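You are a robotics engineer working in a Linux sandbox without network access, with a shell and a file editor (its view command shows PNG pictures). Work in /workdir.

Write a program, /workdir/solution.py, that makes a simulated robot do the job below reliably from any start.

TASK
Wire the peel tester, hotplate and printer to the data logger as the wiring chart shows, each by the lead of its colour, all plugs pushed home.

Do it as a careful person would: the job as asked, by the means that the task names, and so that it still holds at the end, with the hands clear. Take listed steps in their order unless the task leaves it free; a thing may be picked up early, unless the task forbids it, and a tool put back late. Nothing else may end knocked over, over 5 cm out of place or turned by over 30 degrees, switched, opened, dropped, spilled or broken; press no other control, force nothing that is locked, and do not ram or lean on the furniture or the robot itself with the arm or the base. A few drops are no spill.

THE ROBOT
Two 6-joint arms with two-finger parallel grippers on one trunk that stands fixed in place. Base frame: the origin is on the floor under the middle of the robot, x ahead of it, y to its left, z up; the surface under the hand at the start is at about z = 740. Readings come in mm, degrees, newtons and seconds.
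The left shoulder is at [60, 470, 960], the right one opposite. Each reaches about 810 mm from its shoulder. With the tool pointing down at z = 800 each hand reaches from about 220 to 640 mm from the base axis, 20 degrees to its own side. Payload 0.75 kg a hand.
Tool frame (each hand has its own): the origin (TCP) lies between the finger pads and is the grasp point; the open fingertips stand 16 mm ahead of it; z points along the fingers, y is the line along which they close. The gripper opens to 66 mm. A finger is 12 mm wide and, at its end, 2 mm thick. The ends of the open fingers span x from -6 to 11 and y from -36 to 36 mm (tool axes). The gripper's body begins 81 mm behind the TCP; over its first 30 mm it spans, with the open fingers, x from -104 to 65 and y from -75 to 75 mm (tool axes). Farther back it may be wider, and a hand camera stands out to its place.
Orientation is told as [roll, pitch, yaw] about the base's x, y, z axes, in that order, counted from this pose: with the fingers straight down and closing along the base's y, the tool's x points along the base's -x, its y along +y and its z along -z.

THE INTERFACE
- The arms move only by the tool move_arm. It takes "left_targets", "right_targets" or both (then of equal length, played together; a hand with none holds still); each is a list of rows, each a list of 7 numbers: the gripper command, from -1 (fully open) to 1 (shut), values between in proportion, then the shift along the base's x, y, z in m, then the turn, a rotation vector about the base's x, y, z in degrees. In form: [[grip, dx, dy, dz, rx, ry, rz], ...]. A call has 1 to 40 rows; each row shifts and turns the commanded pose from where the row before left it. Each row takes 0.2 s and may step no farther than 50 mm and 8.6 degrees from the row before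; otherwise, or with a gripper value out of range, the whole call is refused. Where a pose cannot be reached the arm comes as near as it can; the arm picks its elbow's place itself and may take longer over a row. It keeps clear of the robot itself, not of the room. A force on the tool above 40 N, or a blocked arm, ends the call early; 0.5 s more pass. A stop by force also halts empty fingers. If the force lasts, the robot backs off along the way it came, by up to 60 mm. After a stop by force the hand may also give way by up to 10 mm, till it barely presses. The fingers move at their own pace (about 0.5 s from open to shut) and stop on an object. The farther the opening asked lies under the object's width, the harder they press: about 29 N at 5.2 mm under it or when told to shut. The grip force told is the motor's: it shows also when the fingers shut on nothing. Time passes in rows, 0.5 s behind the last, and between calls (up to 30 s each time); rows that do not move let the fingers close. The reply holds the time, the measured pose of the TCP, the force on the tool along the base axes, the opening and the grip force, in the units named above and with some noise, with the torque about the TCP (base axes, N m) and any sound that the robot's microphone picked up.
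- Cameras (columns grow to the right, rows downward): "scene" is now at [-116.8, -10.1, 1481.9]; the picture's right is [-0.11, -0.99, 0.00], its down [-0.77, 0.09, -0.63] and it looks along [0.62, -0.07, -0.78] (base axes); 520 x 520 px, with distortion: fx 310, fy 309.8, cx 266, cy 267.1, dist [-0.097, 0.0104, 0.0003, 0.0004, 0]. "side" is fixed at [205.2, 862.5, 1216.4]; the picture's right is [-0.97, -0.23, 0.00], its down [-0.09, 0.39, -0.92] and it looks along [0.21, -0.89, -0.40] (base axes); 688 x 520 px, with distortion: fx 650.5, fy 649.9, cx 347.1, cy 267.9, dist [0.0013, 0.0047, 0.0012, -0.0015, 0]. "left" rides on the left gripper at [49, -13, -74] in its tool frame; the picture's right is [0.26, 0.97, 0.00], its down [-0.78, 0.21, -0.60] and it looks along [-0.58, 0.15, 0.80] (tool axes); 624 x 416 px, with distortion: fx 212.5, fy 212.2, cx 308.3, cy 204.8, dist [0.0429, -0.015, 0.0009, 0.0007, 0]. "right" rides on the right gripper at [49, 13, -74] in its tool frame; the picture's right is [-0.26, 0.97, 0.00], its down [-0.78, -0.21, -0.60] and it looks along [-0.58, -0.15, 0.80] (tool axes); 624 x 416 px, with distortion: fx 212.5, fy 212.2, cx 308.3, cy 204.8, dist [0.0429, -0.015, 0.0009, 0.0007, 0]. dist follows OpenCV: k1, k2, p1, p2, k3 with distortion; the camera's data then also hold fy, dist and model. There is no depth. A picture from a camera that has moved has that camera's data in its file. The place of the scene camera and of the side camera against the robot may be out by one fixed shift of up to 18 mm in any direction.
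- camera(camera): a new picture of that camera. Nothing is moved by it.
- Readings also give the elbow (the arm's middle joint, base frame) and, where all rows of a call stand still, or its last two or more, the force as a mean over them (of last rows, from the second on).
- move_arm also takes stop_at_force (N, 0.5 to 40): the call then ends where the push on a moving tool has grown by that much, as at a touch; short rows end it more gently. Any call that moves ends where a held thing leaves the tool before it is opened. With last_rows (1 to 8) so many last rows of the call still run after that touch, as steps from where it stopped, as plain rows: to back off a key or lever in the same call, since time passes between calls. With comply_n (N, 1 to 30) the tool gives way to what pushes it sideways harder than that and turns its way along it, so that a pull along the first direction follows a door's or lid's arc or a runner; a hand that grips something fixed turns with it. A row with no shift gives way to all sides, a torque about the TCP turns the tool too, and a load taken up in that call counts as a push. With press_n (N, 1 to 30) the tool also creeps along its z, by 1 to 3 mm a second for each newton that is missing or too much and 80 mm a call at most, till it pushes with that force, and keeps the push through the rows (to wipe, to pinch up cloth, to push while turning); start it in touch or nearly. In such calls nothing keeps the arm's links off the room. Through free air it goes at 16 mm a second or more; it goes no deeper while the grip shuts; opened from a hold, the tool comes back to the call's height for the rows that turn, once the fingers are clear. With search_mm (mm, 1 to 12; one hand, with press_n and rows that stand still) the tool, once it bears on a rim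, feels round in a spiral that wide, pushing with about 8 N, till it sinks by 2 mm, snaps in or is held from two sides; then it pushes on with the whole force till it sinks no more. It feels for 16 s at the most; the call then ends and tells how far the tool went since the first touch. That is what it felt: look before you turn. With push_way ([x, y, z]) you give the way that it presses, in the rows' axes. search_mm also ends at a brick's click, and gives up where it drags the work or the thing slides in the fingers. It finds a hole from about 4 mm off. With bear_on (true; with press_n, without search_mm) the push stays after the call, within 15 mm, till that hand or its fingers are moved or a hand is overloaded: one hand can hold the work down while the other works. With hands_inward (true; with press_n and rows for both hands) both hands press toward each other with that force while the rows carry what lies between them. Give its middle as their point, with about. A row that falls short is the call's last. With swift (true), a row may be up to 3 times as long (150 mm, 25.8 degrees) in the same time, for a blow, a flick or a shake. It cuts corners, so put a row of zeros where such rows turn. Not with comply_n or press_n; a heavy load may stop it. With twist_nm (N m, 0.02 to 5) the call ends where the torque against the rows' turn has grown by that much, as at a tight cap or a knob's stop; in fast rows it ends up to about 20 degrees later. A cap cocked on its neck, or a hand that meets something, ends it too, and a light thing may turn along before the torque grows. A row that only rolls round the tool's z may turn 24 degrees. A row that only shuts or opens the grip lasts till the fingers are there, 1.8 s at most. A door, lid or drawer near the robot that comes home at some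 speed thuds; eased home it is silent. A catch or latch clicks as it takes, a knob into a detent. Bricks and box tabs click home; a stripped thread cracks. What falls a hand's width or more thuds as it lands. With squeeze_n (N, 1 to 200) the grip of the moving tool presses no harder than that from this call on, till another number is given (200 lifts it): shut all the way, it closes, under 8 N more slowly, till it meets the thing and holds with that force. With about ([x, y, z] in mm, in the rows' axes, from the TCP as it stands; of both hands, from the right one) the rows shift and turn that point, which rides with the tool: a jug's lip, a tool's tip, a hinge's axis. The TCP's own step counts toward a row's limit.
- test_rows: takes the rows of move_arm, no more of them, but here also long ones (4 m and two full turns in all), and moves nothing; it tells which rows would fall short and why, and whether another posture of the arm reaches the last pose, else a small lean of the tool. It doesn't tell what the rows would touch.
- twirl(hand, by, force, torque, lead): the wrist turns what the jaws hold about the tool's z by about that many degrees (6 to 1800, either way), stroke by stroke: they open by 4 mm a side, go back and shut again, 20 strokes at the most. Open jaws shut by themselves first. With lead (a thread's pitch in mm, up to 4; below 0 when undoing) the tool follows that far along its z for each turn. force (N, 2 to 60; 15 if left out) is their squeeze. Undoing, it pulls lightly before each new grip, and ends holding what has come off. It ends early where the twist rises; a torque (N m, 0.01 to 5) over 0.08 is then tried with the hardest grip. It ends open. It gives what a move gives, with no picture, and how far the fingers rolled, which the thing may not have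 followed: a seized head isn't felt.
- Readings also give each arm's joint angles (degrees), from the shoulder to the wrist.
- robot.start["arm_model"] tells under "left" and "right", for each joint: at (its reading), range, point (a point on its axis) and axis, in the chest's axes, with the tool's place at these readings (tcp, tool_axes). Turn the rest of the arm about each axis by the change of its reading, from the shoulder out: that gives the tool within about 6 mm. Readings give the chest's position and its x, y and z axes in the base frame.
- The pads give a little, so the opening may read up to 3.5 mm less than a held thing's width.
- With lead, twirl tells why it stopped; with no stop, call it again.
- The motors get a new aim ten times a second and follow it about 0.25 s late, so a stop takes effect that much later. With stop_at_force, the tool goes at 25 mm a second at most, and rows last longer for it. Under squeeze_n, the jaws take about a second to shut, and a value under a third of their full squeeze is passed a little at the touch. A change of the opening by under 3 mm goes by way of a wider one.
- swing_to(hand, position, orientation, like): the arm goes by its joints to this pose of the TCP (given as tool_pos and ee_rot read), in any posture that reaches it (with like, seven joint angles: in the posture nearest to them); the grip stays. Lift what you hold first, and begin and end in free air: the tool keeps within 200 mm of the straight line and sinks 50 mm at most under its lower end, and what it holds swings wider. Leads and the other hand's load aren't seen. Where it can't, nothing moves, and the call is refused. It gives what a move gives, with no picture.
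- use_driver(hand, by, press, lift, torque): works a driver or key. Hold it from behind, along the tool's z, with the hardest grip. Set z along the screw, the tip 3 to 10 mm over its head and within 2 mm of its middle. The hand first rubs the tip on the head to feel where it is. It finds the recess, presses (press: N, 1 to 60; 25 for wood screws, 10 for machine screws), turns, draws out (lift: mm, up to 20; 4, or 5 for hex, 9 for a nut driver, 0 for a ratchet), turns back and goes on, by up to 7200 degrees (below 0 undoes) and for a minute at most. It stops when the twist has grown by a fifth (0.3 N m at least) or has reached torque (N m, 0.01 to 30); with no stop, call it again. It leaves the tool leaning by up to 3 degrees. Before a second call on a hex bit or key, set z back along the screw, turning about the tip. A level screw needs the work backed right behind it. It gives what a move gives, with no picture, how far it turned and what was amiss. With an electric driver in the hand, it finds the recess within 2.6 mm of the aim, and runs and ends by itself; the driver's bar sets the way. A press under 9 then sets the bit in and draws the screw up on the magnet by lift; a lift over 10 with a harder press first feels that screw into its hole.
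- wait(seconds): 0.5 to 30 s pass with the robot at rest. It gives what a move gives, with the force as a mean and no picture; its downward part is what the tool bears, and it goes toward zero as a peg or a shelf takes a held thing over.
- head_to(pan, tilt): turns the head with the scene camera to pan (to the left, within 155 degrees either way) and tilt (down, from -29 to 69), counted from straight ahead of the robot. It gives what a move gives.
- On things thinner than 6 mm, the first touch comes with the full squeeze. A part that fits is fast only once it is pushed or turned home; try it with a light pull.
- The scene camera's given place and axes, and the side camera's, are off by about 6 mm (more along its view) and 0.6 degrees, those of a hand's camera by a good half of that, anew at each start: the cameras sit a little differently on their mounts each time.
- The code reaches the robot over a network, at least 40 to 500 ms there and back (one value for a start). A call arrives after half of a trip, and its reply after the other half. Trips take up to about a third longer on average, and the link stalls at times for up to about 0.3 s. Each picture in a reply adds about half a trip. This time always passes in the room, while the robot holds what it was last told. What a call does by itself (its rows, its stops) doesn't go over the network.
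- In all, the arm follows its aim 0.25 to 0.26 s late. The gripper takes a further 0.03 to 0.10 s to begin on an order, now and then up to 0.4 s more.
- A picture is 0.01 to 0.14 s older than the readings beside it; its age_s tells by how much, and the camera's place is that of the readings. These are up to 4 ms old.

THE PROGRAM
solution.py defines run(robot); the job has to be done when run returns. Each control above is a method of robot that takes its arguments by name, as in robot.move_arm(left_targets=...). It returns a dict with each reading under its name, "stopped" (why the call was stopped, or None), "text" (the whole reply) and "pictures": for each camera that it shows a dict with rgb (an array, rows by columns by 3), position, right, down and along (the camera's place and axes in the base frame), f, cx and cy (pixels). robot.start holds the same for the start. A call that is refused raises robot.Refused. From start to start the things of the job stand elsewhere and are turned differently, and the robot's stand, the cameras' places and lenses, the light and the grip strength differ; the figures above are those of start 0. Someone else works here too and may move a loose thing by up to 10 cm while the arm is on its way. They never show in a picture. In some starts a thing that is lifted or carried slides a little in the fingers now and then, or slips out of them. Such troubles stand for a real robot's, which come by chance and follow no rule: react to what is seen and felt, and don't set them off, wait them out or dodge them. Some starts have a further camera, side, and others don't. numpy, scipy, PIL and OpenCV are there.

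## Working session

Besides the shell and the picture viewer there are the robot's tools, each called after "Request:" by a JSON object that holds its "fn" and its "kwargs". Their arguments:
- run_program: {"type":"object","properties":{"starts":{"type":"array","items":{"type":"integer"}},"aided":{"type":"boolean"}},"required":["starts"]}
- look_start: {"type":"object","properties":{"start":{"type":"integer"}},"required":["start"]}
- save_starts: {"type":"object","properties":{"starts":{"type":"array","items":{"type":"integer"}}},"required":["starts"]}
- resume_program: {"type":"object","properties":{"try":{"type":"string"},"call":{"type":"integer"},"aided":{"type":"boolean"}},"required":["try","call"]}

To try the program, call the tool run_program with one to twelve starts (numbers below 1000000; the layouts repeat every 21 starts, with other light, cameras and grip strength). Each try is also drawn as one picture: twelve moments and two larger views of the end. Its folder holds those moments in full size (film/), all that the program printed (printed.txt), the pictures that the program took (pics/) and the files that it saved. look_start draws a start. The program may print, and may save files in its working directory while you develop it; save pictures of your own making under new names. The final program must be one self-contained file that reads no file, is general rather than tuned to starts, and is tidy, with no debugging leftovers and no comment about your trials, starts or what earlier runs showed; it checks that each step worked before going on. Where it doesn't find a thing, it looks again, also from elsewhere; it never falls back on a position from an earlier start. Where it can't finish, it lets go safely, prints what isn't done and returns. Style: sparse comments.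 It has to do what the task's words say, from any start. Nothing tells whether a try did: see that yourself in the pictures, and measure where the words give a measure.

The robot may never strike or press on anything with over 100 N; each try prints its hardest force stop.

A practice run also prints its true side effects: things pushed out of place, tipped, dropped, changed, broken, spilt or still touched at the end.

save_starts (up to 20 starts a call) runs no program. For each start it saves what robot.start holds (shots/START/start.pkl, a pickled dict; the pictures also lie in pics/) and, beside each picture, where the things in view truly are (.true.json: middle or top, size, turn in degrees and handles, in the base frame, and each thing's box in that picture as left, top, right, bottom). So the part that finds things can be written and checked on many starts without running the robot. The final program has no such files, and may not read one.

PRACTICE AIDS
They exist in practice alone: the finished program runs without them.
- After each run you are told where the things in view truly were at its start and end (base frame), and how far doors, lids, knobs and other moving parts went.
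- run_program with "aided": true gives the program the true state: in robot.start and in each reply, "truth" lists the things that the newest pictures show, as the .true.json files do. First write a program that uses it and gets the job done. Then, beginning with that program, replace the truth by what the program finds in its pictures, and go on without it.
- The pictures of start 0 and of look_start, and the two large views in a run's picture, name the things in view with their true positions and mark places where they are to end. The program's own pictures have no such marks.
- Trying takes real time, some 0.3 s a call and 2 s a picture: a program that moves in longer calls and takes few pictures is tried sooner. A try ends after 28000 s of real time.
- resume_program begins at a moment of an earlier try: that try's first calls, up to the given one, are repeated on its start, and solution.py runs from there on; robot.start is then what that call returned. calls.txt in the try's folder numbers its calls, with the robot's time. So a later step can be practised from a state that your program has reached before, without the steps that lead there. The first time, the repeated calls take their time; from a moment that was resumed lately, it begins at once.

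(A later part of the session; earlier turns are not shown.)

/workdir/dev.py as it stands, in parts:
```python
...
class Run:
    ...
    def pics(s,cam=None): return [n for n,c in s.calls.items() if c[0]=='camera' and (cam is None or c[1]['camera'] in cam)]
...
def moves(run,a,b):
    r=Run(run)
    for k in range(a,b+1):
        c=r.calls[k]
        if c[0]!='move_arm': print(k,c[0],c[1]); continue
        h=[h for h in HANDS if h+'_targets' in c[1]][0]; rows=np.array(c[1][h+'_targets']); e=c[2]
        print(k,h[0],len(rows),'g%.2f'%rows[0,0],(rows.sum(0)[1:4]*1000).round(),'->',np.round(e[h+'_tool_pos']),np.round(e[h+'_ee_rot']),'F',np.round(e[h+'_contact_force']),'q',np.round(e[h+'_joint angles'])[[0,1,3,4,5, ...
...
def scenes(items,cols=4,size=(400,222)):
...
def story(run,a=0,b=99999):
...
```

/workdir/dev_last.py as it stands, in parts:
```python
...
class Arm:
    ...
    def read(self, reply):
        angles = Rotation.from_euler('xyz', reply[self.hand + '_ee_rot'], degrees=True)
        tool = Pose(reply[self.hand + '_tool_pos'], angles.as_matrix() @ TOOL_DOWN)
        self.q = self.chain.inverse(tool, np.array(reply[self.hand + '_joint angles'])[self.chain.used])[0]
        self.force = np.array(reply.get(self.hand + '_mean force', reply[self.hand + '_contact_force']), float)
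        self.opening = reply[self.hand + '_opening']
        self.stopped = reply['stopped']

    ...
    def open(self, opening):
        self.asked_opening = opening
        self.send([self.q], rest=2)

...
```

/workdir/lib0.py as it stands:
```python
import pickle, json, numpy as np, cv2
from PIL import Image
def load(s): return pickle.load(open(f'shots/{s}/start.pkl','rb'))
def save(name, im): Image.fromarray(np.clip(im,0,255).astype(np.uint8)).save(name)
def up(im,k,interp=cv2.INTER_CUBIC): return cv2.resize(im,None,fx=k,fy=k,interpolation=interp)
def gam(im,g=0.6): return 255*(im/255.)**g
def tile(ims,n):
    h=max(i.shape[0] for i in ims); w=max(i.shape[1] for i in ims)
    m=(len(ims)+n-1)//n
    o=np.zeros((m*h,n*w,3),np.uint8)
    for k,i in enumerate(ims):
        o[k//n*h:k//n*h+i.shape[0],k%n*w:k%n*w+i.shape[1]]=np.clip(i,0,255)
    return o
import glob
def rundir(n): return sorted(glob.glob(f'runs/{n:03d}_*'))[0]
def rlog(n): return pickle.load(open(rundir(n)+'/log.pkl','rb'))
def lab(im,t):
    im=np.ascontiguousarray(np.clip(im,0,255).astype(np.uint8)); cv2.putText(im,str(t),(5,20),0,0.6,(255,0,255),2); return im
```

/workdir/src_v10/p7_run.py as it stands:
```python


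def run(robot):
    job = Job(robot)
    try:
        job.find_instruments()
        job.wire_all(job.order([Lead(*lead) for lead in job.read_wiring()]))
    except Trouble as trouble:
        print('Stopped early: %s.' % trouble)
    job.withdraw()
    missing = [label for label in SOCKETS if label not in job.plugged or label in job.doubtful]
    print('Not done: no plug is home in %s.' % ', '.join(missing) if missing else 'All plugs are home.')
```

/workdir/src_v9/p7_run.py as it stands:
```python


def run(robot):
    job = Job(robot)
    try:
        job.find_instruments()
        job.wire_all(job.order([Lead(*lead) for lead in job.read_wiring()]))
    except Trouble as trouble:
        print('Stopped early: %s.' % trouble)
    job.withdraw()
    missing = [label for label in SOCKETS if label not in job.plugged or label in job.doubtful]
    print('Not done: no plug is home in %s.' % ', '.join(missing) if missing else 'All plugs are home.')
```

```bash
cd /workdir && cat dev.py lg hard.py; diff src_v10/p6_job.py src/p6_job.py
```

```text
import glob,os
os.environ['OMP_NUM_THREADS']='1'; os.environ['OPENBLAS_NUM_THREADS']='1'
from lib0 import *
for _f in sorted(glob.glob('src/p*.py'))+['src/dev_rec.py']: exec(compile(open(_f).read(),_f,'exec'))
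class Run:
    def __init__(s,name):
        s.dir=sorted(glob.glob(f'runs/{name}*'))[0]; s.calls=pickle.load(open(s.dir+'/calls.pkl','rb'))
        s.cks=sorted(int(f.split('_')[-1][:-4]) for f in glob.glob(s.dir+'/ck_*.pkl')); s.first=min(s.calls)
    def pic(s,n):
        (c,p),=s.calls[n][2]['pictures'].items()
        fs=sorted((f for f in glob.glob(s.dir+'/pics/*.png') if '/000_' not in f),key=lambda f:int(os.path.basename(f).split('_')[0])); ps=s.pics(); f=fs[ps.index(n)+len(fs)-len(ps)]; assert c in f
        return dict(p,rgb=np.array(Image.open(f))[...,:3])
    def pics(s,cam=None): return [n for n,c in s.calls.items() if c[0]=='camera' and (cam is None or c[1]['camera'] in cam)]
    def ck(s,n=None): return _loads(f'{s.dir}/ck_{s.cks[-1] if n is None else n}.pkl',s)
    def camera(s,camera): return {'pictures':{camera:s.pic(s.at)}}
    def view(s,n,rig):
        h=s.calls[n][1]['camera']
        if h not in HANDS: return View(s.pic(n))
        a=rig.arms[h]; m=[k for k in s.calls if k<n and h+'_tool_pos' in s.calls[k][2]]
        if m: a.read(s.calls[max(m)][2])
        s.at=n; a.robot=s; return a.look()
def moves(run,a,b):
    r=Run(run)
    for k in range(a,b+1):
        c=r.calls[k]
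        if c[0]!='move_arm': print(k,c[0],c[1]); continue
        h=[h for h in HANDS if h+'_targets' in c[1]][0]; rows=np.array(c[1][h+'_targets']); e=c[2]
        print(k,h[0],len(rows),'g%.2f'%rows[0,0],(rows.sum(0)[1:4]*1000).round(),'->',np.round(e[h+'_tool_pos']),np.round(e[h+'_ee_rot']),'F',np.round(e[h+'_contact_force']),'q',np.round(e[h+'_joint angles'])[[0,1,3,4,5,6]],e[h+'_opening'],e.get('heard') or '',str(e['stopped'] or '')[10:90])
def show(run,ns,cols=3,size=(480,320)):
    r=Run(run); ims=[]
    for n in ns:
        im=r.pic(n)['rgb']
        if r.calls[n][1]['camera']=='scene':
            v=View(r.pic(n)); c=np.rint(v.project(np.array([420.,0,750]))).astype(int); im=im[max(0,c[1]-110):c[1]+110,max(0,c[0]-165):c[0]+165]
        ims.append(lab(cv2.resize(im,size,interpolation=cv2.INTER_CUBIC if im.shape[1]<size[0] else cv2.INTER_AREA),n))
    save('v/a.png',tile(ims,cols))
def span(run,a,b,**k): show(run,[n for n in Run(run).pics() if a<=n<=b],**k)
def scenes(items,cols=4,size=(400,222)):
    ims=[]
    for run,ns in items:
        r=Run(run); S=r.pics(('scene',))
        for n in ns:
            n=min(S,key=lambda k:abs(k-n)); p=r.pic(n); im=p['rgb']; c=np.rint(View(p).project(np.array([370.,0,750]))).astype(int)
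            im=cv2.getRectSubPix(im,(324,180),(float(c[0]),float(c[1]-12))); g=110/np.median(im[80:130]); im=np.clip(im*g,0,255).astype(np.uint8)
            ims.append(lab(cv2.resize(im,size,interpolation=cv2.INTER_CUBIC),'%s %d'%(run[-4:],n)))
    save('v/a.png',tile(ims,cols))
def story(run,a=0,b=99999):
    import re
    out=[];cur=None
    for l in open(Run(run).dir+'/log.txt'):
        m=re.match(r'\[(\d+)\] +(\S+) ?(.*)',l)
        if not m or not a<=int(m[1])<=b: continue
        n,k,t=m.groups(); w=t.split()
        if k=='checkpoint' and w and w[0] not in('insert',): out.append('| %s %s'%(n,w[0][:3]))
        elif k=='way': out.append(w[0][0]+('' if w[1]!='None' else '>'))
        elif k=='pinch': out.append('pinch%s/%s'%(w[0],w[2][:-1]))
        elif k=='put': out.append('put')
        elif k=='push':
            ok='True' in w[:5]
            if ok: i=w.index('True'); out.append('IN:'+''.join(w[1:i-1])+('' if w[i-1]=='0' else '(%s)'%w[i-1]))
        elif k=='TROUBLE': out.append('T:'+'_'.join(x for x in w if x not in('the','is','in','of'))[:26])
        elif k in('missing','tip','defer','haul'): out.append(k+' '+t[:40])
    print(' '.join(out))
def pushes(pat):
    import re
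    out=[]
    for f in sorted(glob.glob('runs/%s*/log.txt'%pat)):
        for l in open(f):
            m=re.search(r'push (\w+) ([A-Z]+(?: \d)?) (\d) (True|False) \[(.*?)\] \[(.*?)\] (\S+) (\S+)',l)
            if m: out.append((m[1],m[2],int(m[3]),m[4]=='True',np.array(m[5].split(),float),np.array(m[6].split(),float),float(m[7]),float(m[8]),f[5:17]))
    return out
#!/bin/bash
# usage: lg run [grep -v pattern]
d=$(ls -d runs/$1* | tail -1); grep -v "sight\|survey\|discover${2:+\\|$2}" $d/log.txt | sed 's/array(//g; s/np.float..(//g; s/\])/]/g; s/  */ /g' | cut -c1-230
exec(open('/workdir/dev.py').read())
import io,contextlib,re
tot=0;N=0
def short(t): return re.sub(r'T:(\w{1,14})\S*',r'T:\1',t).replace('T:fingers_did_no','x').replace('pinch','p')
for pat in sys.argv[1:]:
  for d in sorted(glob.glob('runs/%s*'%pat)):
    b=io.StringIO()
    with contextlib.redirect_stdout(b): story(d[5:])
    first,_,rest=b.getvalue().partition('missing')
    steps=[s.split() for s in first.split('| ')[1:]]
    by={}
    for s in steps:
        if s[1]!='che': by.setdefault(s[1],[]).append(' '.join(s[:1]+s[2:]))
    n=sum(map(len,by.values())); tot+=n; N+=1
    C=Run(d[5:]).calls
    print(d[5:],'L%d'%(int(d.split('start')[1].split('_')[0])%21),n,''.join('%s%d'%(c[:3],len(v)) for c,v in by.items()),[(k,str(c[2].get('heard') or 'stop')[:4]) for k,c in C.items() if c[2].get('stopped') or 'pop' in str(c[2].get('heard')) or 'thud' in str(c[2].get('heard'))])
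    for c,v in by.items():
        if len(v)>4: print('    ',c,short(' | '.join(v))[:420])
    if '|' in rest: print('     later',short(rest.strip())[:500])
print(tot/N)
8,10c8,11
< # How far a plug may seem to stand out at each round of checking, and what is assumed where that cannot be seen.
< GAPS = (1.2, 1.8, 2.2, 2.2)
< UNSEEN_GAP = 1.5
---
> GAPS = (1.5, 1.8, 2.2, 2.2)  # how far a plug may seem to stand out at each round of checking
> # Bends of the lead and rolls with which a flat plug that stands on edge is laid down in turn.
> TOPPLES = ((-120, 0), (30, 38), (-30, -38), (0, 38), (0, -38), (120, 0))
> PATIENCE = 8  # attempts at a lead's second plug before the lead is laid out anew
43c44
<         self.hauls = self.topples = 0
---
>         self.hauls = self.topples = self.setbacks = 0
143c144,145
<             self.search(lead, [(place, 90) for place in self.places(lead)], sights)
---
>             if not self.search(lead, [(place, 90) for place in self.places(lead)], sights):
>                 lead.setbacks += 3 if sights else PATIENCE
152c154,155
<         return view, [plug for seen, plug in sights if seen is view and plug.share > min(0.7, top.share - 0.05)]
---
>         least = min(0.55 if len(self.empty(lead)) > 1 else 0.7, top.share - 0.05)
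>         return view, [plug for seen, plug in sights if seen is view and plug.share > least][:2]
180,183c183,186
<     def direct_way(self, frame, labels, leans=(0, 6, 12, 18, 24)):
<         """The cheapest way by which a plug lying there goes straight into one of the sockets."""
<         ways = [(self.usual_fitting(arm, label, tilt)[0] + lean / 6 + 6 * rank, arm, tilt, sign * lean, label)
<                 for arm in self.arms.values() for rank, label in enumerate(labels) for tilt in TILTS
---
>     def direct_way(self, frame, label, leans=(0, 6, 12, 18, 24)):
>         """The cheapest way by which a plug lying there goes straight into the socket."""
>         ways = [(self.usual_fitting(arm, label, tilt)[0] + lean / 6, arm, tilt, sign * lean)
>                 for arm in self.arms.values() for tilt in TILTS
185c188
<         for cost, arm, tilt, lean, label in sorted(ways, key=lambda way: way[0]):
---
>         for cost, arm, tilt, lean in sorted(ways, key=lambda way: way[0]):
196,197c199,200
<         frame = self.settled(plug).frame
<         return self.direct_way(frame, [label for label in labels if label not in self.plugged]) or self.any_way(frame)
---
>         frame, label = self.settled(plug).frame, min(labels, key=self.plugged.__contains__)
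>         return self.direct_way(frame, label) or self.any_way(frame)
200c203,204
<         """The lead's sockets, first this plug's. Two plugs side by side keep their sides, or the lead loops."""
---
>         """The lead's sockets, first this plug's, and whether it has to pass over the other plug to get there.
>         Two plugs side by side keep their sides and do not pass over each other, or the lead twists and coils."""
203,205c207,210
<             if other is not plug and beside.R[0, 0] > 0.6 and norm(beside.p) < 90:
<                 return sorted(lead.labels, key=lambda label: self.socket(label).p[1] * beside.p[1])
<         return lead.labels
---
>             if other is not plug and beside.R[0, 0] > 0.4 and norm(beside.p) < 120 and len(self.empty(lead)) > 1:
>                 labels = sorted(lead.labels, key=lambda label: self.socket(label).p[1] * beside.p[1])
>                 return labels, (plug.frame.inv() @ self.socket(labels[0]) @ [400, 0, 0])[1] * beside.p[1] > 0
>         return lead.labels, False
211c216
<             labels = self.sockets_for(plug, plugs, lead)
---
>             labels, passes = self.sockets_for(plug, plugs, lead)
213c218
<             cost = (way.cost if way else 30) + 6 * lead.failures(plug.frame) - 8 * lead.laid_near(plug.frame)
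---
>             cost = (way.cost if way else 35) + 6 * lead.failures(plug.frame) - 8 * lead.laid_near(plug.frame)
215,217c220,222
<             # A plug next to the instruments or the table's edge is harder to get once the other end has moved.
<             choices.append((cost - abs((self.row.inv() @ plug.frame.p)[0] + 190) / 8, plug, labels, way))
<         return [choice[1:] for choice in sorted(choices, key=lambda choice: choice[0])[:2]]
---
>             cost += 20 * (passes and not lead.laid_near(plug.frame)) + 40 * max(0, 0.7 - plug.share)
>             choices.append((cost, plug, labels, way))
>         return [choice[1:] for choice in sorted(choices, key=lambda choice: choice[0])]
369,370c374,376
<     def clear_spots(self, arm, frame, lead, curl):
<         """Places for the held plug with the tool's poses there: clear, near its socket and with the lead trailing."""
---
>     def clear_spots(self, arm, frame, lead, curl=None, roll=0, root=None):
>         """Places for the held plug with the tool's poses there: clear, near its socket and with the lead trailing.
>         With curl, the lead is laid out from root, its end bent by that angle and the plug tipped over by roll."""
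376c382,383
<         root = tied[0] if tied and shaped else plug @ [-length, 0, 0]
---
>         if root is None:
>             root = tied[0] if tied and shaped else plug @ [-length, 0, 0]
391c398,399
<             goal = above_table(spot @ frame.inv(), arm.opening + 11, 1.5).shifted((8 if shaped else 1) * UP)
---
>             goal = above_table(spot @ Pose(R=turn([roll, 0, 0])) @ frame.inv(), arm.opening + 11, 1.5)
>             goal = goal.shifted((4 if shaped else 1) * UP)
395,402c403,412
<     def put_down(self, arm, frame, lead, curl=None):
<         """Lays the plug, which has that frame in the tool's axes, where it can best be taken to its socket from.
<         With curl, the lead is laid out and its end bent by that angle."""
<         chosen = None
<         for spot, goal in itertools.islice(self.clear_spots(arm, frame, lead, curl), 150):
<             chosen = chosen or (spot, goal)
<             if self.direct_way(spot, self.empty(lead)[:1], (0,)):
<                 chosen = spot, goal
---
>     def put_down(self, arm, frame, lead, **shape):
>         """Lays the plug, which has that frame in the tool's axes, where it can best be taken to its socket from."""
>         best, chosen = -1, None
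>         for spot, goal in itertools.islice(self.clear_spots(arm, frame, lead, **shape), 150):
>             # The lead may draw the plug aside once it is let go.
>             ways = (self.direct_way(spot.shifted([0, y, 0]), self.empty(lead)[0], (0,)) for y in (0, 20, -20))
>             count = len(list(itertools.takewhile(bool, ways)))
>             if count > best:
>                 best, chosen = count, (spot, goal)
>             if count == 3:
407c417
<         note('put down', spot.p, heading(spot.R[:, 0]), curl)  #dbg
---
>         note('put down', spot.p, heading(spot.R[:, 0]), shape)  #dbg
548a559
>                 lead.setbacks = 0
578c589
<             # A twist in its lead stands a flat plug on edge; it topples when the lead lies in another curve.
---
>             # A twist in its lead stands a flat plug on edge. It is tipped either way, with the lead in another curve.
582c593,594
<             self.put_down(arm, arm.held.frame, lead, curl=(-120, 0, 120)[lead.topples % 3])
---
>             curl, roll = TOPPLES[lead.topples % len(TOPPLES)]
>             self.put_down(arm, arm.held.frame, lead, curl=curl, roll=roll)
588c600,617
<     def wire(self, lead, attempts=10):
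---
>     def start_over(self, lead):
>         """Unplugs the lead and lays it out by that end, which draws out and untwists the loose end."""
>         label = max(lead.labels, key=self.plugged.__contains__)
>         loose = (lead.laid + lead.seen + [self.socket(label)])[0].p
>         lead.labels = sorted(lead.labels, key=lambda end: -norm(self.socket(end).p - loose))
>         lead.setbacks, lead.mishaps = 0, []
>         arm, socket = self.feel_for(label), self.socket(label)
>         note('start over', label, arm.opening)  #dbg
>         if label not in self.plugged:
>             return self.release(arm)
>         frame = arm.pose.inv() @ seat(socket, lead.kind)
>         arm.go(arm.pose.shifted(-28 * socket.R[:, 0]), step=3, margin=-20)
>         arm.held = Plug(lead.kind, frame, np.ones(6))
>         self.check_hold(arm)
>         self.mark(label, False)
>         self.put_down(arm, frame, lead, curl=0, root=loose)
> 
>     def wire(self, lead, attempts=12):
594a624,626
>                 if lead.setbacks >= PATIENCE and len(self.empty(lead)) == 1:
>                     self.start_over(lead)
>                 lead.setbacks += 1
628c660
<                 covered = np.clip((45 - max(low - y, y - high) + min(x + 80, 0) / 4) / 30, 0, 1)
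---
>                 covered = np.clip((np.interp(x, (-320, -100, -50), (-15, 40, 70)) - max(low - y, y - high)) / 30, 0, 1)
652d683
<                 gap = max(-home.nudge_to(plug.frame)[0], 3 * bare)
654c685
<                 return max(gap + 1, UNSEEN_GAP) if colour == 'black' else gap
---
>                 return max(-home.nudge_to(plug.frame)[0] + (colour == 'black'), 3 * bare)
657c688
<         return UNSEEN_GAP
---
>         return 0.
659,661c690,692
<     def reseat(self, label):
<         """Feels for the socket's plug and presses it home."""
<         socket, kind = self.socket(label), SOCKETS[label][2]
---
>     def feel_for(self, label):
>         """Shuts the fingers where the socket's plug should be and notes whether it is there. Gives the arm."""
>         kind = SOCKETS[label][2]
669c700
<             goal = seat(socket, kind, 2, roll) @ grasp(tilt).shifted(-UP)
---
>             goal = seat(self.socket(label), kind, 2, roll) @ grasp(tilt).shifted(-UP)
672c703
<             self.travel(arm, goal.shifted(-40 * goal.R[:, 2]), low=CARRY_HEIGHT)
---
>             self.travel(arm, goal.shifted(-40 * goal.R[:, 2]), low=CARRY_HEIGHT + 25)
679a711,718
>         finally:
>             self.mark(label, there)
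>         return arm
> 
>     def press(self, label, lead):
>         """Presses the socket's plug home."""
>         try:
>             arm, way = self.feel_for(label), self.socket(label).R[:, 0]
681,683c720,722
<             if there:
<                 arm.brace(socket.R[:, 0])
<                 arm.shove(socket.R[:, 0], 25)
---
>             if label in self.plugged:
>                 arm.brace(way)
>                 arm.shove(way, 25)
686,687c725,732
<         finally:
<             self.mark(label, there)
---
>         except Trouble:
>             note('TROUBLE', label, str(sys.exc_info()[1])[:110])  #dbg
>             self.recover(lead)
> 
>     def filled(self, leads):
>         """The sockets that have a plug, from right to left, with their leads."""
>         ends = [(label, lead) for lead in leads for label in lead.labels if label in self.plugged]
>         return dict(sorted(ends, key=lambda end: self.socket(end[0]).p[1]))
690c735
<         """Looks at every socket and presses home the plugs that stand out or do not show, until none does."""
---
>         """Looks at every socket and presses home the plugs that stand out, until none does."""
692,694c737,738
<             ends = {label: lead for lead in leads for label in lead.labels if label in self.plugged}
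<             labels = sorted(ends, key=lambda label: self.socket(label).p[1])
<             gaps = {label: self.gap(label, ends[label].colour) for label in labels}
---
>             ends = self.filled(leads)
>             gaps = {label: self.gap(label, lead.colour) for label, lead in ends.items()}
699,706c743,746
<                 try:
<                     if gaps[label] == np.inf:
<                         self.mark(label, False)
<                     else:
<                         self.reseat(label)
<                 except Trouble:
<                     note('TROUBLE', label, str(sys.exc_info()[1])[:110])  #dbg
<                     self.recover(ends[label])
---
>                 if gaps[label] == np.inf:
>                     self.mark(label, False)
>                 else:
>                     self.press(label, ends[label])
709,712c749,754
<         note('order', [lead.colour for lead in leads])  #dbg
<         for _ in range(4):
<             for lead in leads:
<                 self.wire(lead)
---
>         for _ in range(5):
>             waiting = list(filter(self.empty, leads))
>             while waiting:
>                 first, *waiting = self.order(waiting)
>                 note('order', [lead.colour for lead in [first] + waiting])  #dbg
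>                 self.wire(first)
713a756,759
>             if not any(map(self.empty, leads)):
>                 # Work on one lead tugs at the plugs of the others.
>                 for label, lead in self.filled(leads).items():
>                     self.press(label, lead)
```

```bash
cd /workdir && python3 -c "
exec(open('dev.py').read())
story('039_start322',300,500); story('039_start321',340,900); story('039_start326',330,560)
for r in ('039_start322','039_start321','039_start326'): print(r,Run(r).pics(('scene',))[:45])
"; ./lg 039_start322 | awk -F'[][]' '$2>=365 && $2<=420'
```

```text
IN:HEATER | 315 gre r IN:NET | 347 gre r IN:DATA | 382 yel l> put | 397 yel | 470 che missing ['CH 3', 'PROBE'] | 494 yel
IN:LOAD | 364 blu r> put | 379 blu l IN:TRAVEL | 410 blu pinch2/2.0 haul [261.32 239.36 746. ] [107.3 169.86  0.  pinch0/0.0 T:fingers_did_not_get_blue_l | 479 blu pinch2/0.1 T:fingers_did_not_get_blue_l | 512 blu pinch5/0.0 T:fingers_did_not_get_blue_l | 542 blu pinch0/0.1 T:fingers_did_not_get_blue_l | 575 blu l pinch1/0.0 T:fingers_did_not_get_blue_l | 661 blu put l IN:CH1(1) | 713 blu l> T:no_blue_plug_lies_there_no | 790 blu l> T:no_blue_plug_lies_there_no | 865 blu put l pinch2/2.2 put | 895 blu
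IN:DATA | 342 yel l pinch2/3.6 put | 361 yel l IN:CH3(1) | 407 yel T:left_arm_was_stopped:_stop | 412 yel pinch1/2.0 haul [255.27 49.28 746. ] [ 115.93 -109.35  0 pinch1/2.2 haul [255.71  4.1 746. ] [114.16 170.65  0. ] T:left_arm_was_stopped:_stop | 484 yel r put | 506 yel r T:something_way_fingers | 518 yel r
039_start322 [3, 42, 43, 47, 48, 49, 79, 111, 112, 145, 177, 178, 212, 248, 249, 282, 315, 316, 349, 382, 383, 399, 494, 495, 588, 589, 682, 683, 776, 777, 870]
039_start321 [3, 42, 43, 47, 48, 49, 82, 112, 113, 129, 160, 178, 233, 234, 266, 296, 297, 330, 364, 365, 381, 412, 447, 482, 514, 545, 577, 672, 715, 792, 876, 897, 971, 972, 1004, 1057, 1058, 1127, 1193, 1260, 1328, 1404, 1471]
039_start326 [3, 42, 43, 50, 51, 52, 85, 118, 119, 146, 180, 214, 215, 246, 277, 278, 312, 342, 343, 363, 415, 449, 486, 508, 521, 576, 577, 621, 982, 983, 1021, 1034, 1270, 1271, 1310, 1342, 1421]
[377] shove 12 True 16.01 16.00 [-21.4 -6.5 2.9]
[378] push right DATA 0 True [-3.49 -1.03 -0.43] [12.46 -0.21 -0.78] 0 94.82 15.00
[382] order ['yellow']
[382] checkpoint yellow ['CH 3', 'PROBE']
[385] plugs [323. 465. 747.] [([320.2, 463.3, 747.3], [-3., 1., 58.], 1.03)), ([282.8, 472.2, 746.9], [ 2., -2., 77.], 0.85))]
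[385] way left None [320.21 463.27 747.28] [ 0. -15. 0.]
[387] above [320.13 462.81 745.98] [-1. -0.1 -0. ] 1 1.00
[387] room 0 [0. 0.] 7 7
[390] down [-0.35 1.17 -0.13] 26 0.47 [-2.7 0.3 2.2]
[392] hold 11.00 [-2.07 0.17 12.61] [-0.13 0.17 0.41 0.88 -0.31 -0.2 ] 1 1.00
[393] put down [299.25 -80.64 746. ] 0.00 {}
[397] checkpoint yellow ['PROBE', 'CH 3']
[401] plugs [299. -81. 746.] []
[404] plugs [283. 472. 747.] []
[407] plugs [299. -81. 746.] []
[410] plugs [283. 472. 747.] []
[410] overhang 0.01628623 [ 240.53 -432.69 742. ]
[413] plugs [ 463. -111. 746.] []
[416] plugs [463. 29. 746.] []
[419] plugs [ 363. -111. 746.] []
```

```bash
cd /workdir && python3 -c "
exec(open('dev.py').read())
scenes([('039_start322',[383,399]),('039_start321',[365,381,412,447,672,715]),('039_start326',[343,363,415,449])],cols=3,size=(540,300))
moves('039_start322',392,397)
"
```

```text
392 camera {'camera': 'left'}
393 l 3 g1.00 [ 4.  1. 48.] -> [325. 453. 800.] [ -2. -15.  58.] F [-1.  0. -4.] q [ 14.   6. 144. -32.  27. 100.] 10.9  
394 l 24 g1.00 [ -39. -533.   -3.] -> [289. -78. 797.] [ -1. -15.   0.] F [-1.  2. -1.] q [ 72.  58.  48. -15.  70.  77.] 10.9 thud 
395 l 5 g1.00 [ 11.  -9. -30.] -> [299. -88. 767.] [ -3. -16.   1.] F [-0. -3.  2.] q [ 72.  62.  46. -16.  66.  78.] 10.9  
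396 l 2 g0.34 [0. 0. 0.] -> [299. -85. 764.] [ -2. -16.   1.] F [-2.  8.  2.] q [ 72.  62.  46. -16.  66.  78.] 22.1 thud, thud 
397 l 4 g0.34 [-10.  -4.  65.] -> [292. -84. 808.] [ -1. -16.   0.] F [ 0.  1. -3.] q [ 72.  58.  46. -15.  71.  76.] 22.1  
```

View /workdir/v/a.png

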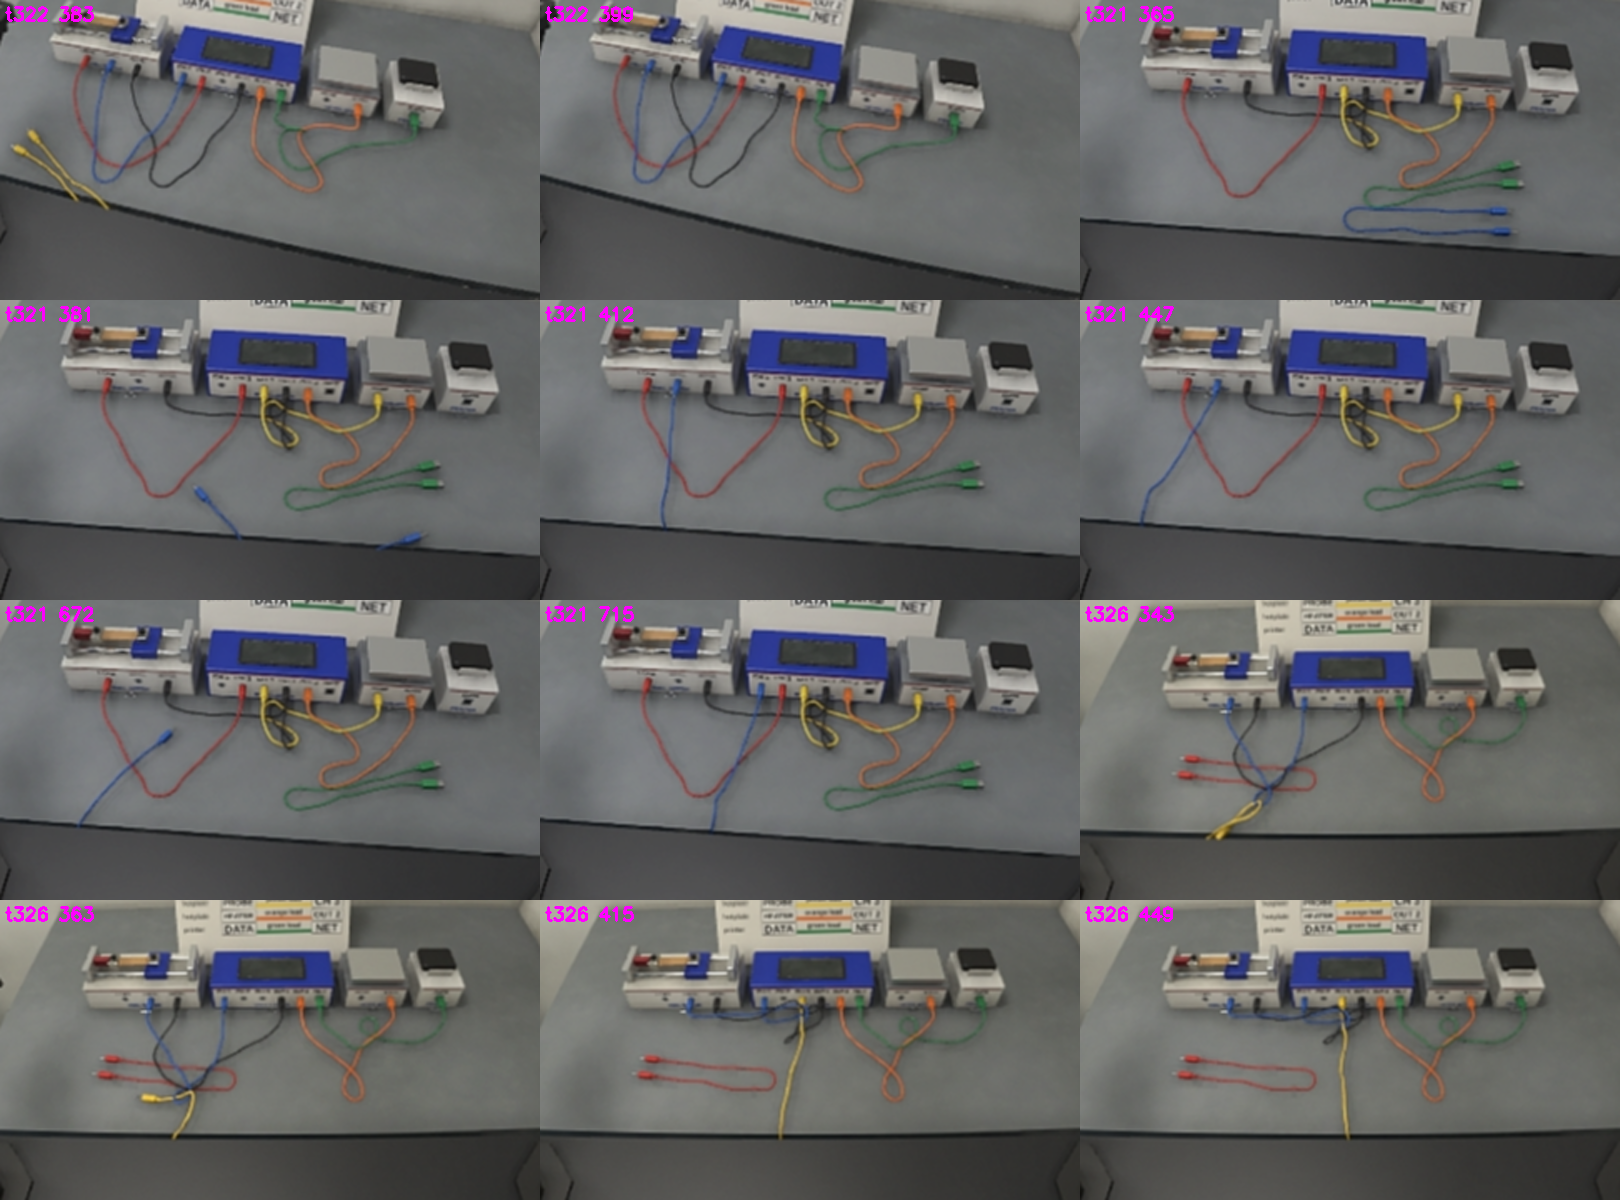

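```bash
cd /workdir && python3 -c "
exec(open('dev.py').read())
story('039_start322',0,400); story('039_start326',0,345)
scenes([('039_start322',[49,79,112,145,178,212,249]),('039_start326',[52,85,119,146,180,215])],cols=3,size=(540,300))
"
```

```text
| 48 bla l IN:OUT1 | 77 bla l IN:MOTOR | 111 red l IN:CH2 | 143 red l IN:LOAD | 177 blu l IN:TRAVEL | 210 blu l IN:CH1 | 248 ora r IN:OUT2 | 280 ora r IN:HEATER | 315 gre r IN:NET | 347 gre r IN:DATA | 382 yel l> put | 397 yel
| 51 bla l IN:OUT1 | 83 bla l IN:MOTOR | 118 blu l pinch2/2.6 put | 144 blu l IN:CH1 | 178 blu l IN:TRAVEL | 214 ora r IN:OUT2 | 244 ora r IN:HEATER | 277 gre r IN:NET | 310 gre r IN:DATA | 342 yel l
```

View /workdir/v/a.png

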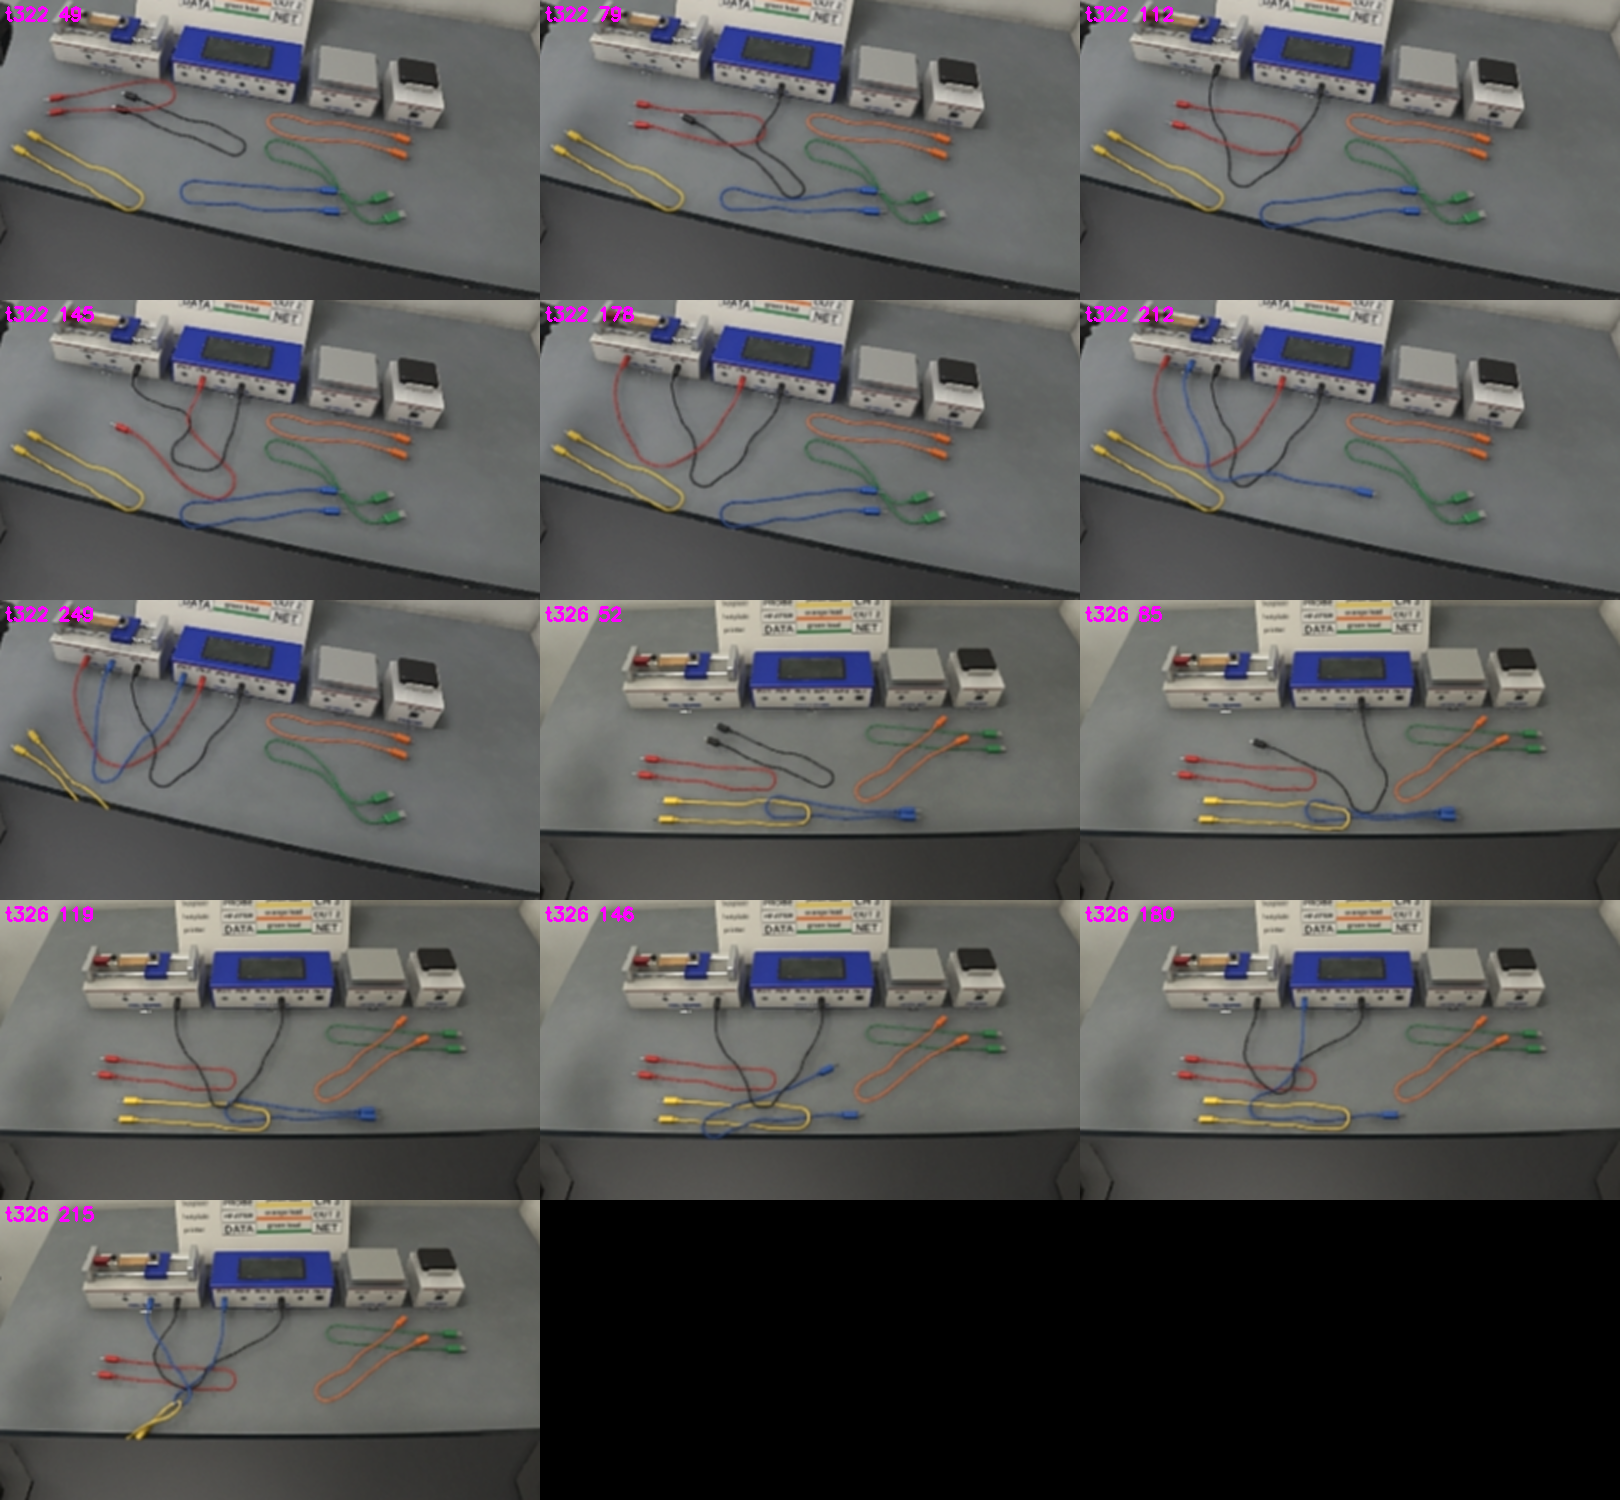

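```bash
cd /workdir && ls runs | sed 's/_start.*//' | uniq -c | tail -20; python3 hard.py 02[5-9] 03[0-5] 038 2>/dev/null | grep -v "^  " | awk '{print $2, $1, $3, $4, $5,$6,$7,$8,$9,$10}' | sort -V | cut -c1-130; grep -c "haul \[" runs/0[23]*/log.txt | grep -v ":0"
```

```text
      3 018
      8 019
      1 020
      1 021
      4 022
      4 023
      8 024
      8 025
      8 026
      1 027
      1 028
      1 029
      1 030
      8 031
      8 033
     12 034
     12 035
      1 037
     12 038
     12 039
L0 031_start210 19 blu6ora2gre3yel3bla2red3 [(57, 'stop')]    
L0 034_start252 19 blu6ora2gre2yel4bla2red3 [(429, 'stop')]    
L1 026_start169 21 bla9blu3yel3ora2red2gre2 []     
L1 033_start232 18 bla3blu4yel4ora3red2gre2 [(104, 'thud')]    
L2 026_start170 22 bla9blu3ora2gre2yel3red3 [(1074, 'pop'), (1075, 'stop')]  
L2 027_start170 15 bla1blu3ora2gre2yel3red4 [(98, 'thud')]    
L2 031_start212 0 []      
L2 033_start212 21 bla3blu3ora2gre2yel4red7 []     
L3 031_start213 17 red3blu3ora2yel3bla3gre3 [(419, 'stop')]    
L3 034_start255 19 red2blu3ora2yel3bla4gre5 [(90, 'stop')]    
L4 026_start172 23 blu3yel5ora9bla2gre2red2 []     
L4 033_start235 23 blu3yel4ora3bla2gre4red7 []     
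L5 026_start173 22 bla9blu3ora3gre2yel3red2 []     
L5 028_start173 54 bla9blu9ora9gre9yel9red9 [(101, 'stop'), (102, 'stop'), (103, 'stop'),
L5 029_start173 3 bla1blu2 []     
L5 031_start215 22 bla3blu5ora2gre6yel4red2 []     
L5 034_start257 16 bla2blu3ora3gre2yel4red2 []     
L6 031_start216 14 ora2yel3bla2red2blu3gre2 []     
L6 034_start258 14 ora2yel3bla2red2blu3gre2 []     
L7 025_start154 20 bla2blu6yel4ora2red4gre2 []     
L7 033_start238 15 bla2blu3yel3ora3red2gre2 []     
L8 026_start176 16 bla2blu3ora2gre3yel4red2 [(299, 'stop')]    
L8 033_start239 21 bla3blu2ora2gre7yel5red2 [(822, 'stop')]    
L9 025_start156 20 yel4blu7bla2ora3red2gre2 [(361, 'stop'), (398, 'thud')]  
L9 033_start240 16 yel4blu3bla2ora3red2gre2 []     
L10 026_start178 17 bla5blu3yel3ora2red2gre2 []     
L10 033_start241 17 bla4blu4yel3ora2red2gre2 []     
L11 031_start221 16 bla2blu3ora4gre2yel3red2 [(215, 'stop')]    
L12 026_start180 22 red2blu4yel3bla2ora2gre9 []     
L12 033_start243 16 red2blu4yel3bla3ora2gre2 []     
L13 025_start160 26 bla5red3blu4yel3ora2gre9 []     
L13 034_start244 21 bla3red3blu4yel6ora2gre3 []     
L14 025_start161 25 blu6ora7gre2yel3bla5red2 [(107, 'thud'), (556, 'stop')]  
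L14 034_start245 26 blu3ora8gre7yel3bla3red2 [(204, 'thud'), (377, 'stop')]  
L15 025_start162 18 bla2blu7ora2gre2yel3red2 []     
L15 034_start246 17 bla2blu2ora3gre3yel5red2 []     
L16 025_start163 19 blu4yel3bla2ora5gre3red2 []     
L16 034_start247 26 blu4yel4bla2ora10gre4red2 [(319, 'stop'), (1177, 'pop')]  
L17 025_start164 18 bla2blu4ora2gre2yel6red2 []     
L17 034_start248 24 yel7bla7blu3red2ora2gre3 []     
L18 025_start165 16 red2blu5ora2yel3bla2gre2 []     
L18 034_start249 15 red2blu4ora2yel3bla2gre2 []     
L19 026_start187 22 yel2blu3bla9ora4gre2red2 []     
L19 030_start187 4 bla1ora3 [(421, 'stop')]    
L19 031_start229 17 yel3blu3bla4ora3gre2red2 []     
L19 034_start250 17 yel3blu3bla4ora3gre2red2 []     
L20 031_start230 19 bla3blu5ora3gre2yel3red3 []     
L20 034_start251 21 bla2blu5ora3gre2yel3red6 [(504, 'pop'), (543, 'stop'), (548, 'stop'),
runs/025_start164/log.txt:1
runs/038_start332/log.txt:1
runs/039_start321/log.txt:1
runs/039_start324/log.txt:1
runs/039_start326/log.txt:4
```

```bash
cd /workdir && cat src/p5_rig.py; cat src/p7_run.py; cat e7.py
```

```text
# ---------------------------------------------------------------- the rig

class Rig:
    def __init__(self, robot):
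        self.robot = robot
        self.frames = {}
        self.obstacles = {'room': (Pose(), ROOM)}
        self.scene_error = Pose()
        self.arms = {hand: Arm(robot, hand, self.obstacles) for hand in HANDS}
        self.panels = {name: Panel(name) for name in PANELS}
        self.calibration = Calibration(self.arms.values(), self.frames)

    def park(self, arm):
        aside = tool_pose([320, 490 * arm.side, TABLE + 220])
        if norm(arm.pose.p - aside.p) > 40:
            self.travel(arm, aside, low=130)

    def route(self, arm, goal, step=40., low=0.):
        """Poses on a way to goal: straight if that is clear, else higher up or more within the arm's reach."""
        here = arm.pose

        def beside(end, height, inward):
            way = np.array([350, 200 * arm.side, end.p[2]]) - end.p
            return end.shifted(way * min(1, inward / (norm(way) + 1)) + max(0, TABLE + height - end.p[2]) * UP)

        for margin, height, inward in itertools.product((20, 6), (low, low + 45, 120, 170, 0), (0, 40, 90, 160)):
            ends = [beside(end, height, inward) for end in (here, goal)]
            goals = [p for p, q in zip(ends, (here, goal)) if norm(p.p - q.p) > 1] + [goal]
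            if arm.plan(goals, step, margin) is not None:
                return goals

    def travel(self, arm, goal, step=40., low=0., rest=0):
        for _ in range(2):
            goals = self.route(arm, goal, step, low)
            if goals is None:
                raise Trouble('the %s arm has no way there' % arm.hand)
            arm.go(*goals, step=step, rest=rest)
            if norm(arm.pose.p - goal.p) < 25:
                return
        raise Trouble('the %s arm did not get there' % arm.hand)

    def take(self, arm):
        """Gets the other arm out of this one's way."""
        for other in self.arms.values():
            if other is not arm:
                self.park(other)

    def overview(self):
        for arm in self.arms.values():
            self.park(arm)
        self.scene = View(self.robot.camera(camera='scene')['pictures']['scene'], np.inf)
        self.scene.pose = self.scene_error.inv() @ self.scene.pose
        for arm in self.arms.values():
            self.scene.hide(arm.pose @ hand_points(66))

    def register_scene(self):
        """Corrects the head camera's place by where it sees the panels."""
        self.overview()
        view, eye = self.scene, Pose(self.scene.pose.p)
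        found = [(frame, *search_panel(view, self.panels[name], frame, 40, (0,), (0,), (0,)))
                 for name, frame in self.frames.items()]
        pairs = np.array([(frame.p, seen.p) for frame, score, seen in found if score > 0.5])
        if len(pairs) > 2:
            moved = fit_points(view, eye, pairs[:, 0] - eye.p, view.project(pairs[:, 1]), [9] * 3 + [0.3] * 3)[0]
            self.scene_error = moved @ eye.inv()

    @property
    def row(self):
        return self.frames[LOGGER]

    def socket(self, label):
        name, u, _ = SOCKETS[label]
        return self.frames[name] @ Pose([0, -u, 0])

    def sight(self, view, reaches=(6, 2), spread=(6, 6, 6, 2, 2, 2)):
        """Feeds the known panels in this view to the calibration."""
        total = 0
        for name, frame in list(self.frames.items()):
            frame, information, count = track_panel(view, self.panels[name], frame, reaches, spread)
            if count >= 4:
                note('  sight', name, count, self.frames[name].nudge_to(frame))  #dbg
                self.calibration.add(view, name, frame, information)
                total += count
        if total:
            self.calibrate(view)
        return total

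    def discover(self, view, name, guess, *search):
        panel = self.panels[name]
        score, frame = search_panel(view, panel, guess, *search)
        if score < 0.5:
            return False
        frame, information, count = track_panel(view, panel, frame, (8, 4, 2), [20, 20, 20, 6, 6, 6])
        note('  discover', name, score, count, len(panel.patches), frame.p, turn_of(frame.R))  #dbg
        if count < 0.7 * len(panel.patches):
            return False
        self.calibration.add(view, name, frame, information)
        self.calibrate(view)
        return True

    def calibrate(self, view):
        self.calibration.solve()
        self.obstacles.update({name: (frame, CASINGS[name]) for name, frame in self.frames.items()})
        view.arm.place(view)

    def aim(self, arm, target, distance, yaw, tilt, lean=0.):
        """The tool's pose from which target shows beside the fingers, at that distance from the camera."""
        R = tool_pose(target, yaw, tilt, lean).R
        return Pose(target - R @ (arm.mount.p + distance * np.array([-0.2, -0.05 * arm.side, 0.98])), R)

    def visit(self, arm, pose, low=0.):
        """A view from that pose, if the arm gets there."""
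        if arm.reach(pose, 66, 10) is not None:
            with contextlib.suppress(Trouble):
                self.take(arm)
                arm.asked_opening = 66.
                self.travel(arm, pose, low=low, rest=2)
                return arm.look()

    def find_logger(self, arm):
        for x, y, yaw in ((370, 60, 0), (430, 60, 0), (370, 150, 10), (370, 0, -15), (310, 60, 0), (400, -60, 0)):
            view = self.visit(arm, tool_pose([x, y * arm.side, TABLE + 150], yaw * arm.side, 55))
            guess = level([x, 0, TABLE + SOCKET_HEIGHT], 0)
            if view and self.discover(view, LOGGER, guess, 160, range(40, 250, 16), (-5, 0, 5), range(-15, 16, 6)):
                return
        raise Trouble('the data logger was not found')

    def survey(self, arm, shift):
        """Finds the instruments on this arm's side and calibrates the arm on them."""
        self.find_logger(arm)
        side = arm.side
        for along, distance, yaw, tilt, lean in ((20, 170, -10, 58, 0), (60, 170, 15, 45, 20), (60, 190, -30, 38, -10),
                                                 (190, 180, 10, 55, 0), (290, 180, 18, 55, 0), (380, 180, 27, 55, 0),
                                                 (300, 200, 35, 40, 0), (330, 200, -25, 35, 0)):
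            place = self.row @ Pose([0, (along + shift) * side, 0])
            yaw = heading(place.R[:, 0]) + yaw * side
            view = self.visit(arm, self.aim(arm, place.p, distance, yaw, tilt, lean * side))
            note('survey', arm.hand, along, view is not None)  #dbg
            if view is None:
                continue
            self.sight(view, (10, 4, 2), (10, 10, 10, 4, 4, 4))
            for name in PANELS:
                if name not in self.frames and along > 150:
                    self.discover(view, name, place, 110, (-28, -14, 0, 14, 28), (0,), (-6, 0, 6))

    def find_instruments(self):
        self.overview()
        for shift in (0, 45, -45):
            for arm in self.arms.values():
                self.survey(arm, shift)
            if len(self.frames) == len(PANELS):
                return self.register_scene()
        raise Trouble('not all of the instruments were found')

    def chart_views(self, chart):
        self.overview()
        yield self.scene
        for tilt, distance, across in ((50, 330, -50), (40, 280, -100), (58, 380, 0), (45, 260, 30)):
            for arm in self.arms.values():
                yield self.visit(arm, self.aim(arm, chart @ [0, across, 0], distance, -8 * arm.side, tilt))

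    def read_wiring(self):
        """Reads the chart from ever more places until it is clear. Gives each lead's colour and sockets."""
        chart = self.row @ Pose([255, 0, 130], turn([0, 30, 0]))
        same_kind = [[SOCKETS[a][2] == SOCKETS[b][2] for b in LOGGER_SOCKETS] for a in DEVICE_SOCKETS]
        readings = []
        for view in filter(None, self.chart_views(chart)):
            readings.append(read_chart(view, chart))
            sockets, colours = np.sum(readings, axis=0)
            (sockets, socket_margin), (colours, colour_margin) = best_match(sockets + same_kind), best_match(colours)
            note('wiring', sockets, socket_margin, colours, colour_margin)  #dbg
            if socket_margin > 0.09 and colour_margin > 1:
                return [(list(COLOURS)[c], LOGGER_SOCKETS[s], d) for c, s, d in zip(colours, sockets, DEVICE_SOCKETS)]
        raise Trouble('the wiring chart could not be read')


def run(robot):
    job = Job(robot)
    try:
        job.find_instruments()
        job.wire_all([Lead(*lead) for lead in job.read_wiring()])
    except Trouble as trouble:
        print('Stopped early: %s.' % trouble)
    job.withdraw()
    missing = [label for label in SOCKETS if label not in job.plugged or label in job.doubtful]
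    print('Not done: no plug is home in %s.' % ', '.join(missing) if missing else 'All plugs are home.')
def main(robot, job=None):
    if job is None:
        job = Job(robot)
        job.find_instruments()
        job.leads = job.order([Lead(*lead) for lead in job.read_wiring()])
        note([(l.colour, l.labels) for l in job.leads])
        for n, f in job.frames.items(): note(n, f.p, heading(f.R[:, 0]))
    job.plugged = set(job.plugged); job.obstacles['room'] = (Pose(), ROOM)
    job.doubtful = []
    if not hasattr(job, 'scene_error'): job.scene_error = Pose(); job.register_scene()
    for l in job.leads:
        l.laid = getattr(l, 'laid', []); l.seen = getattr(l, 'seen', []); l.hauls = getattr(l, 'hauls', 0); l.topples = getattr(l, 'topples', 0)
    job.fittings.clear()
    job.wire_all(job.leads)
    job.withdraw(); job.overview()
    print('missing', [l for l in SOCKETS if l not in job.plugged])
```

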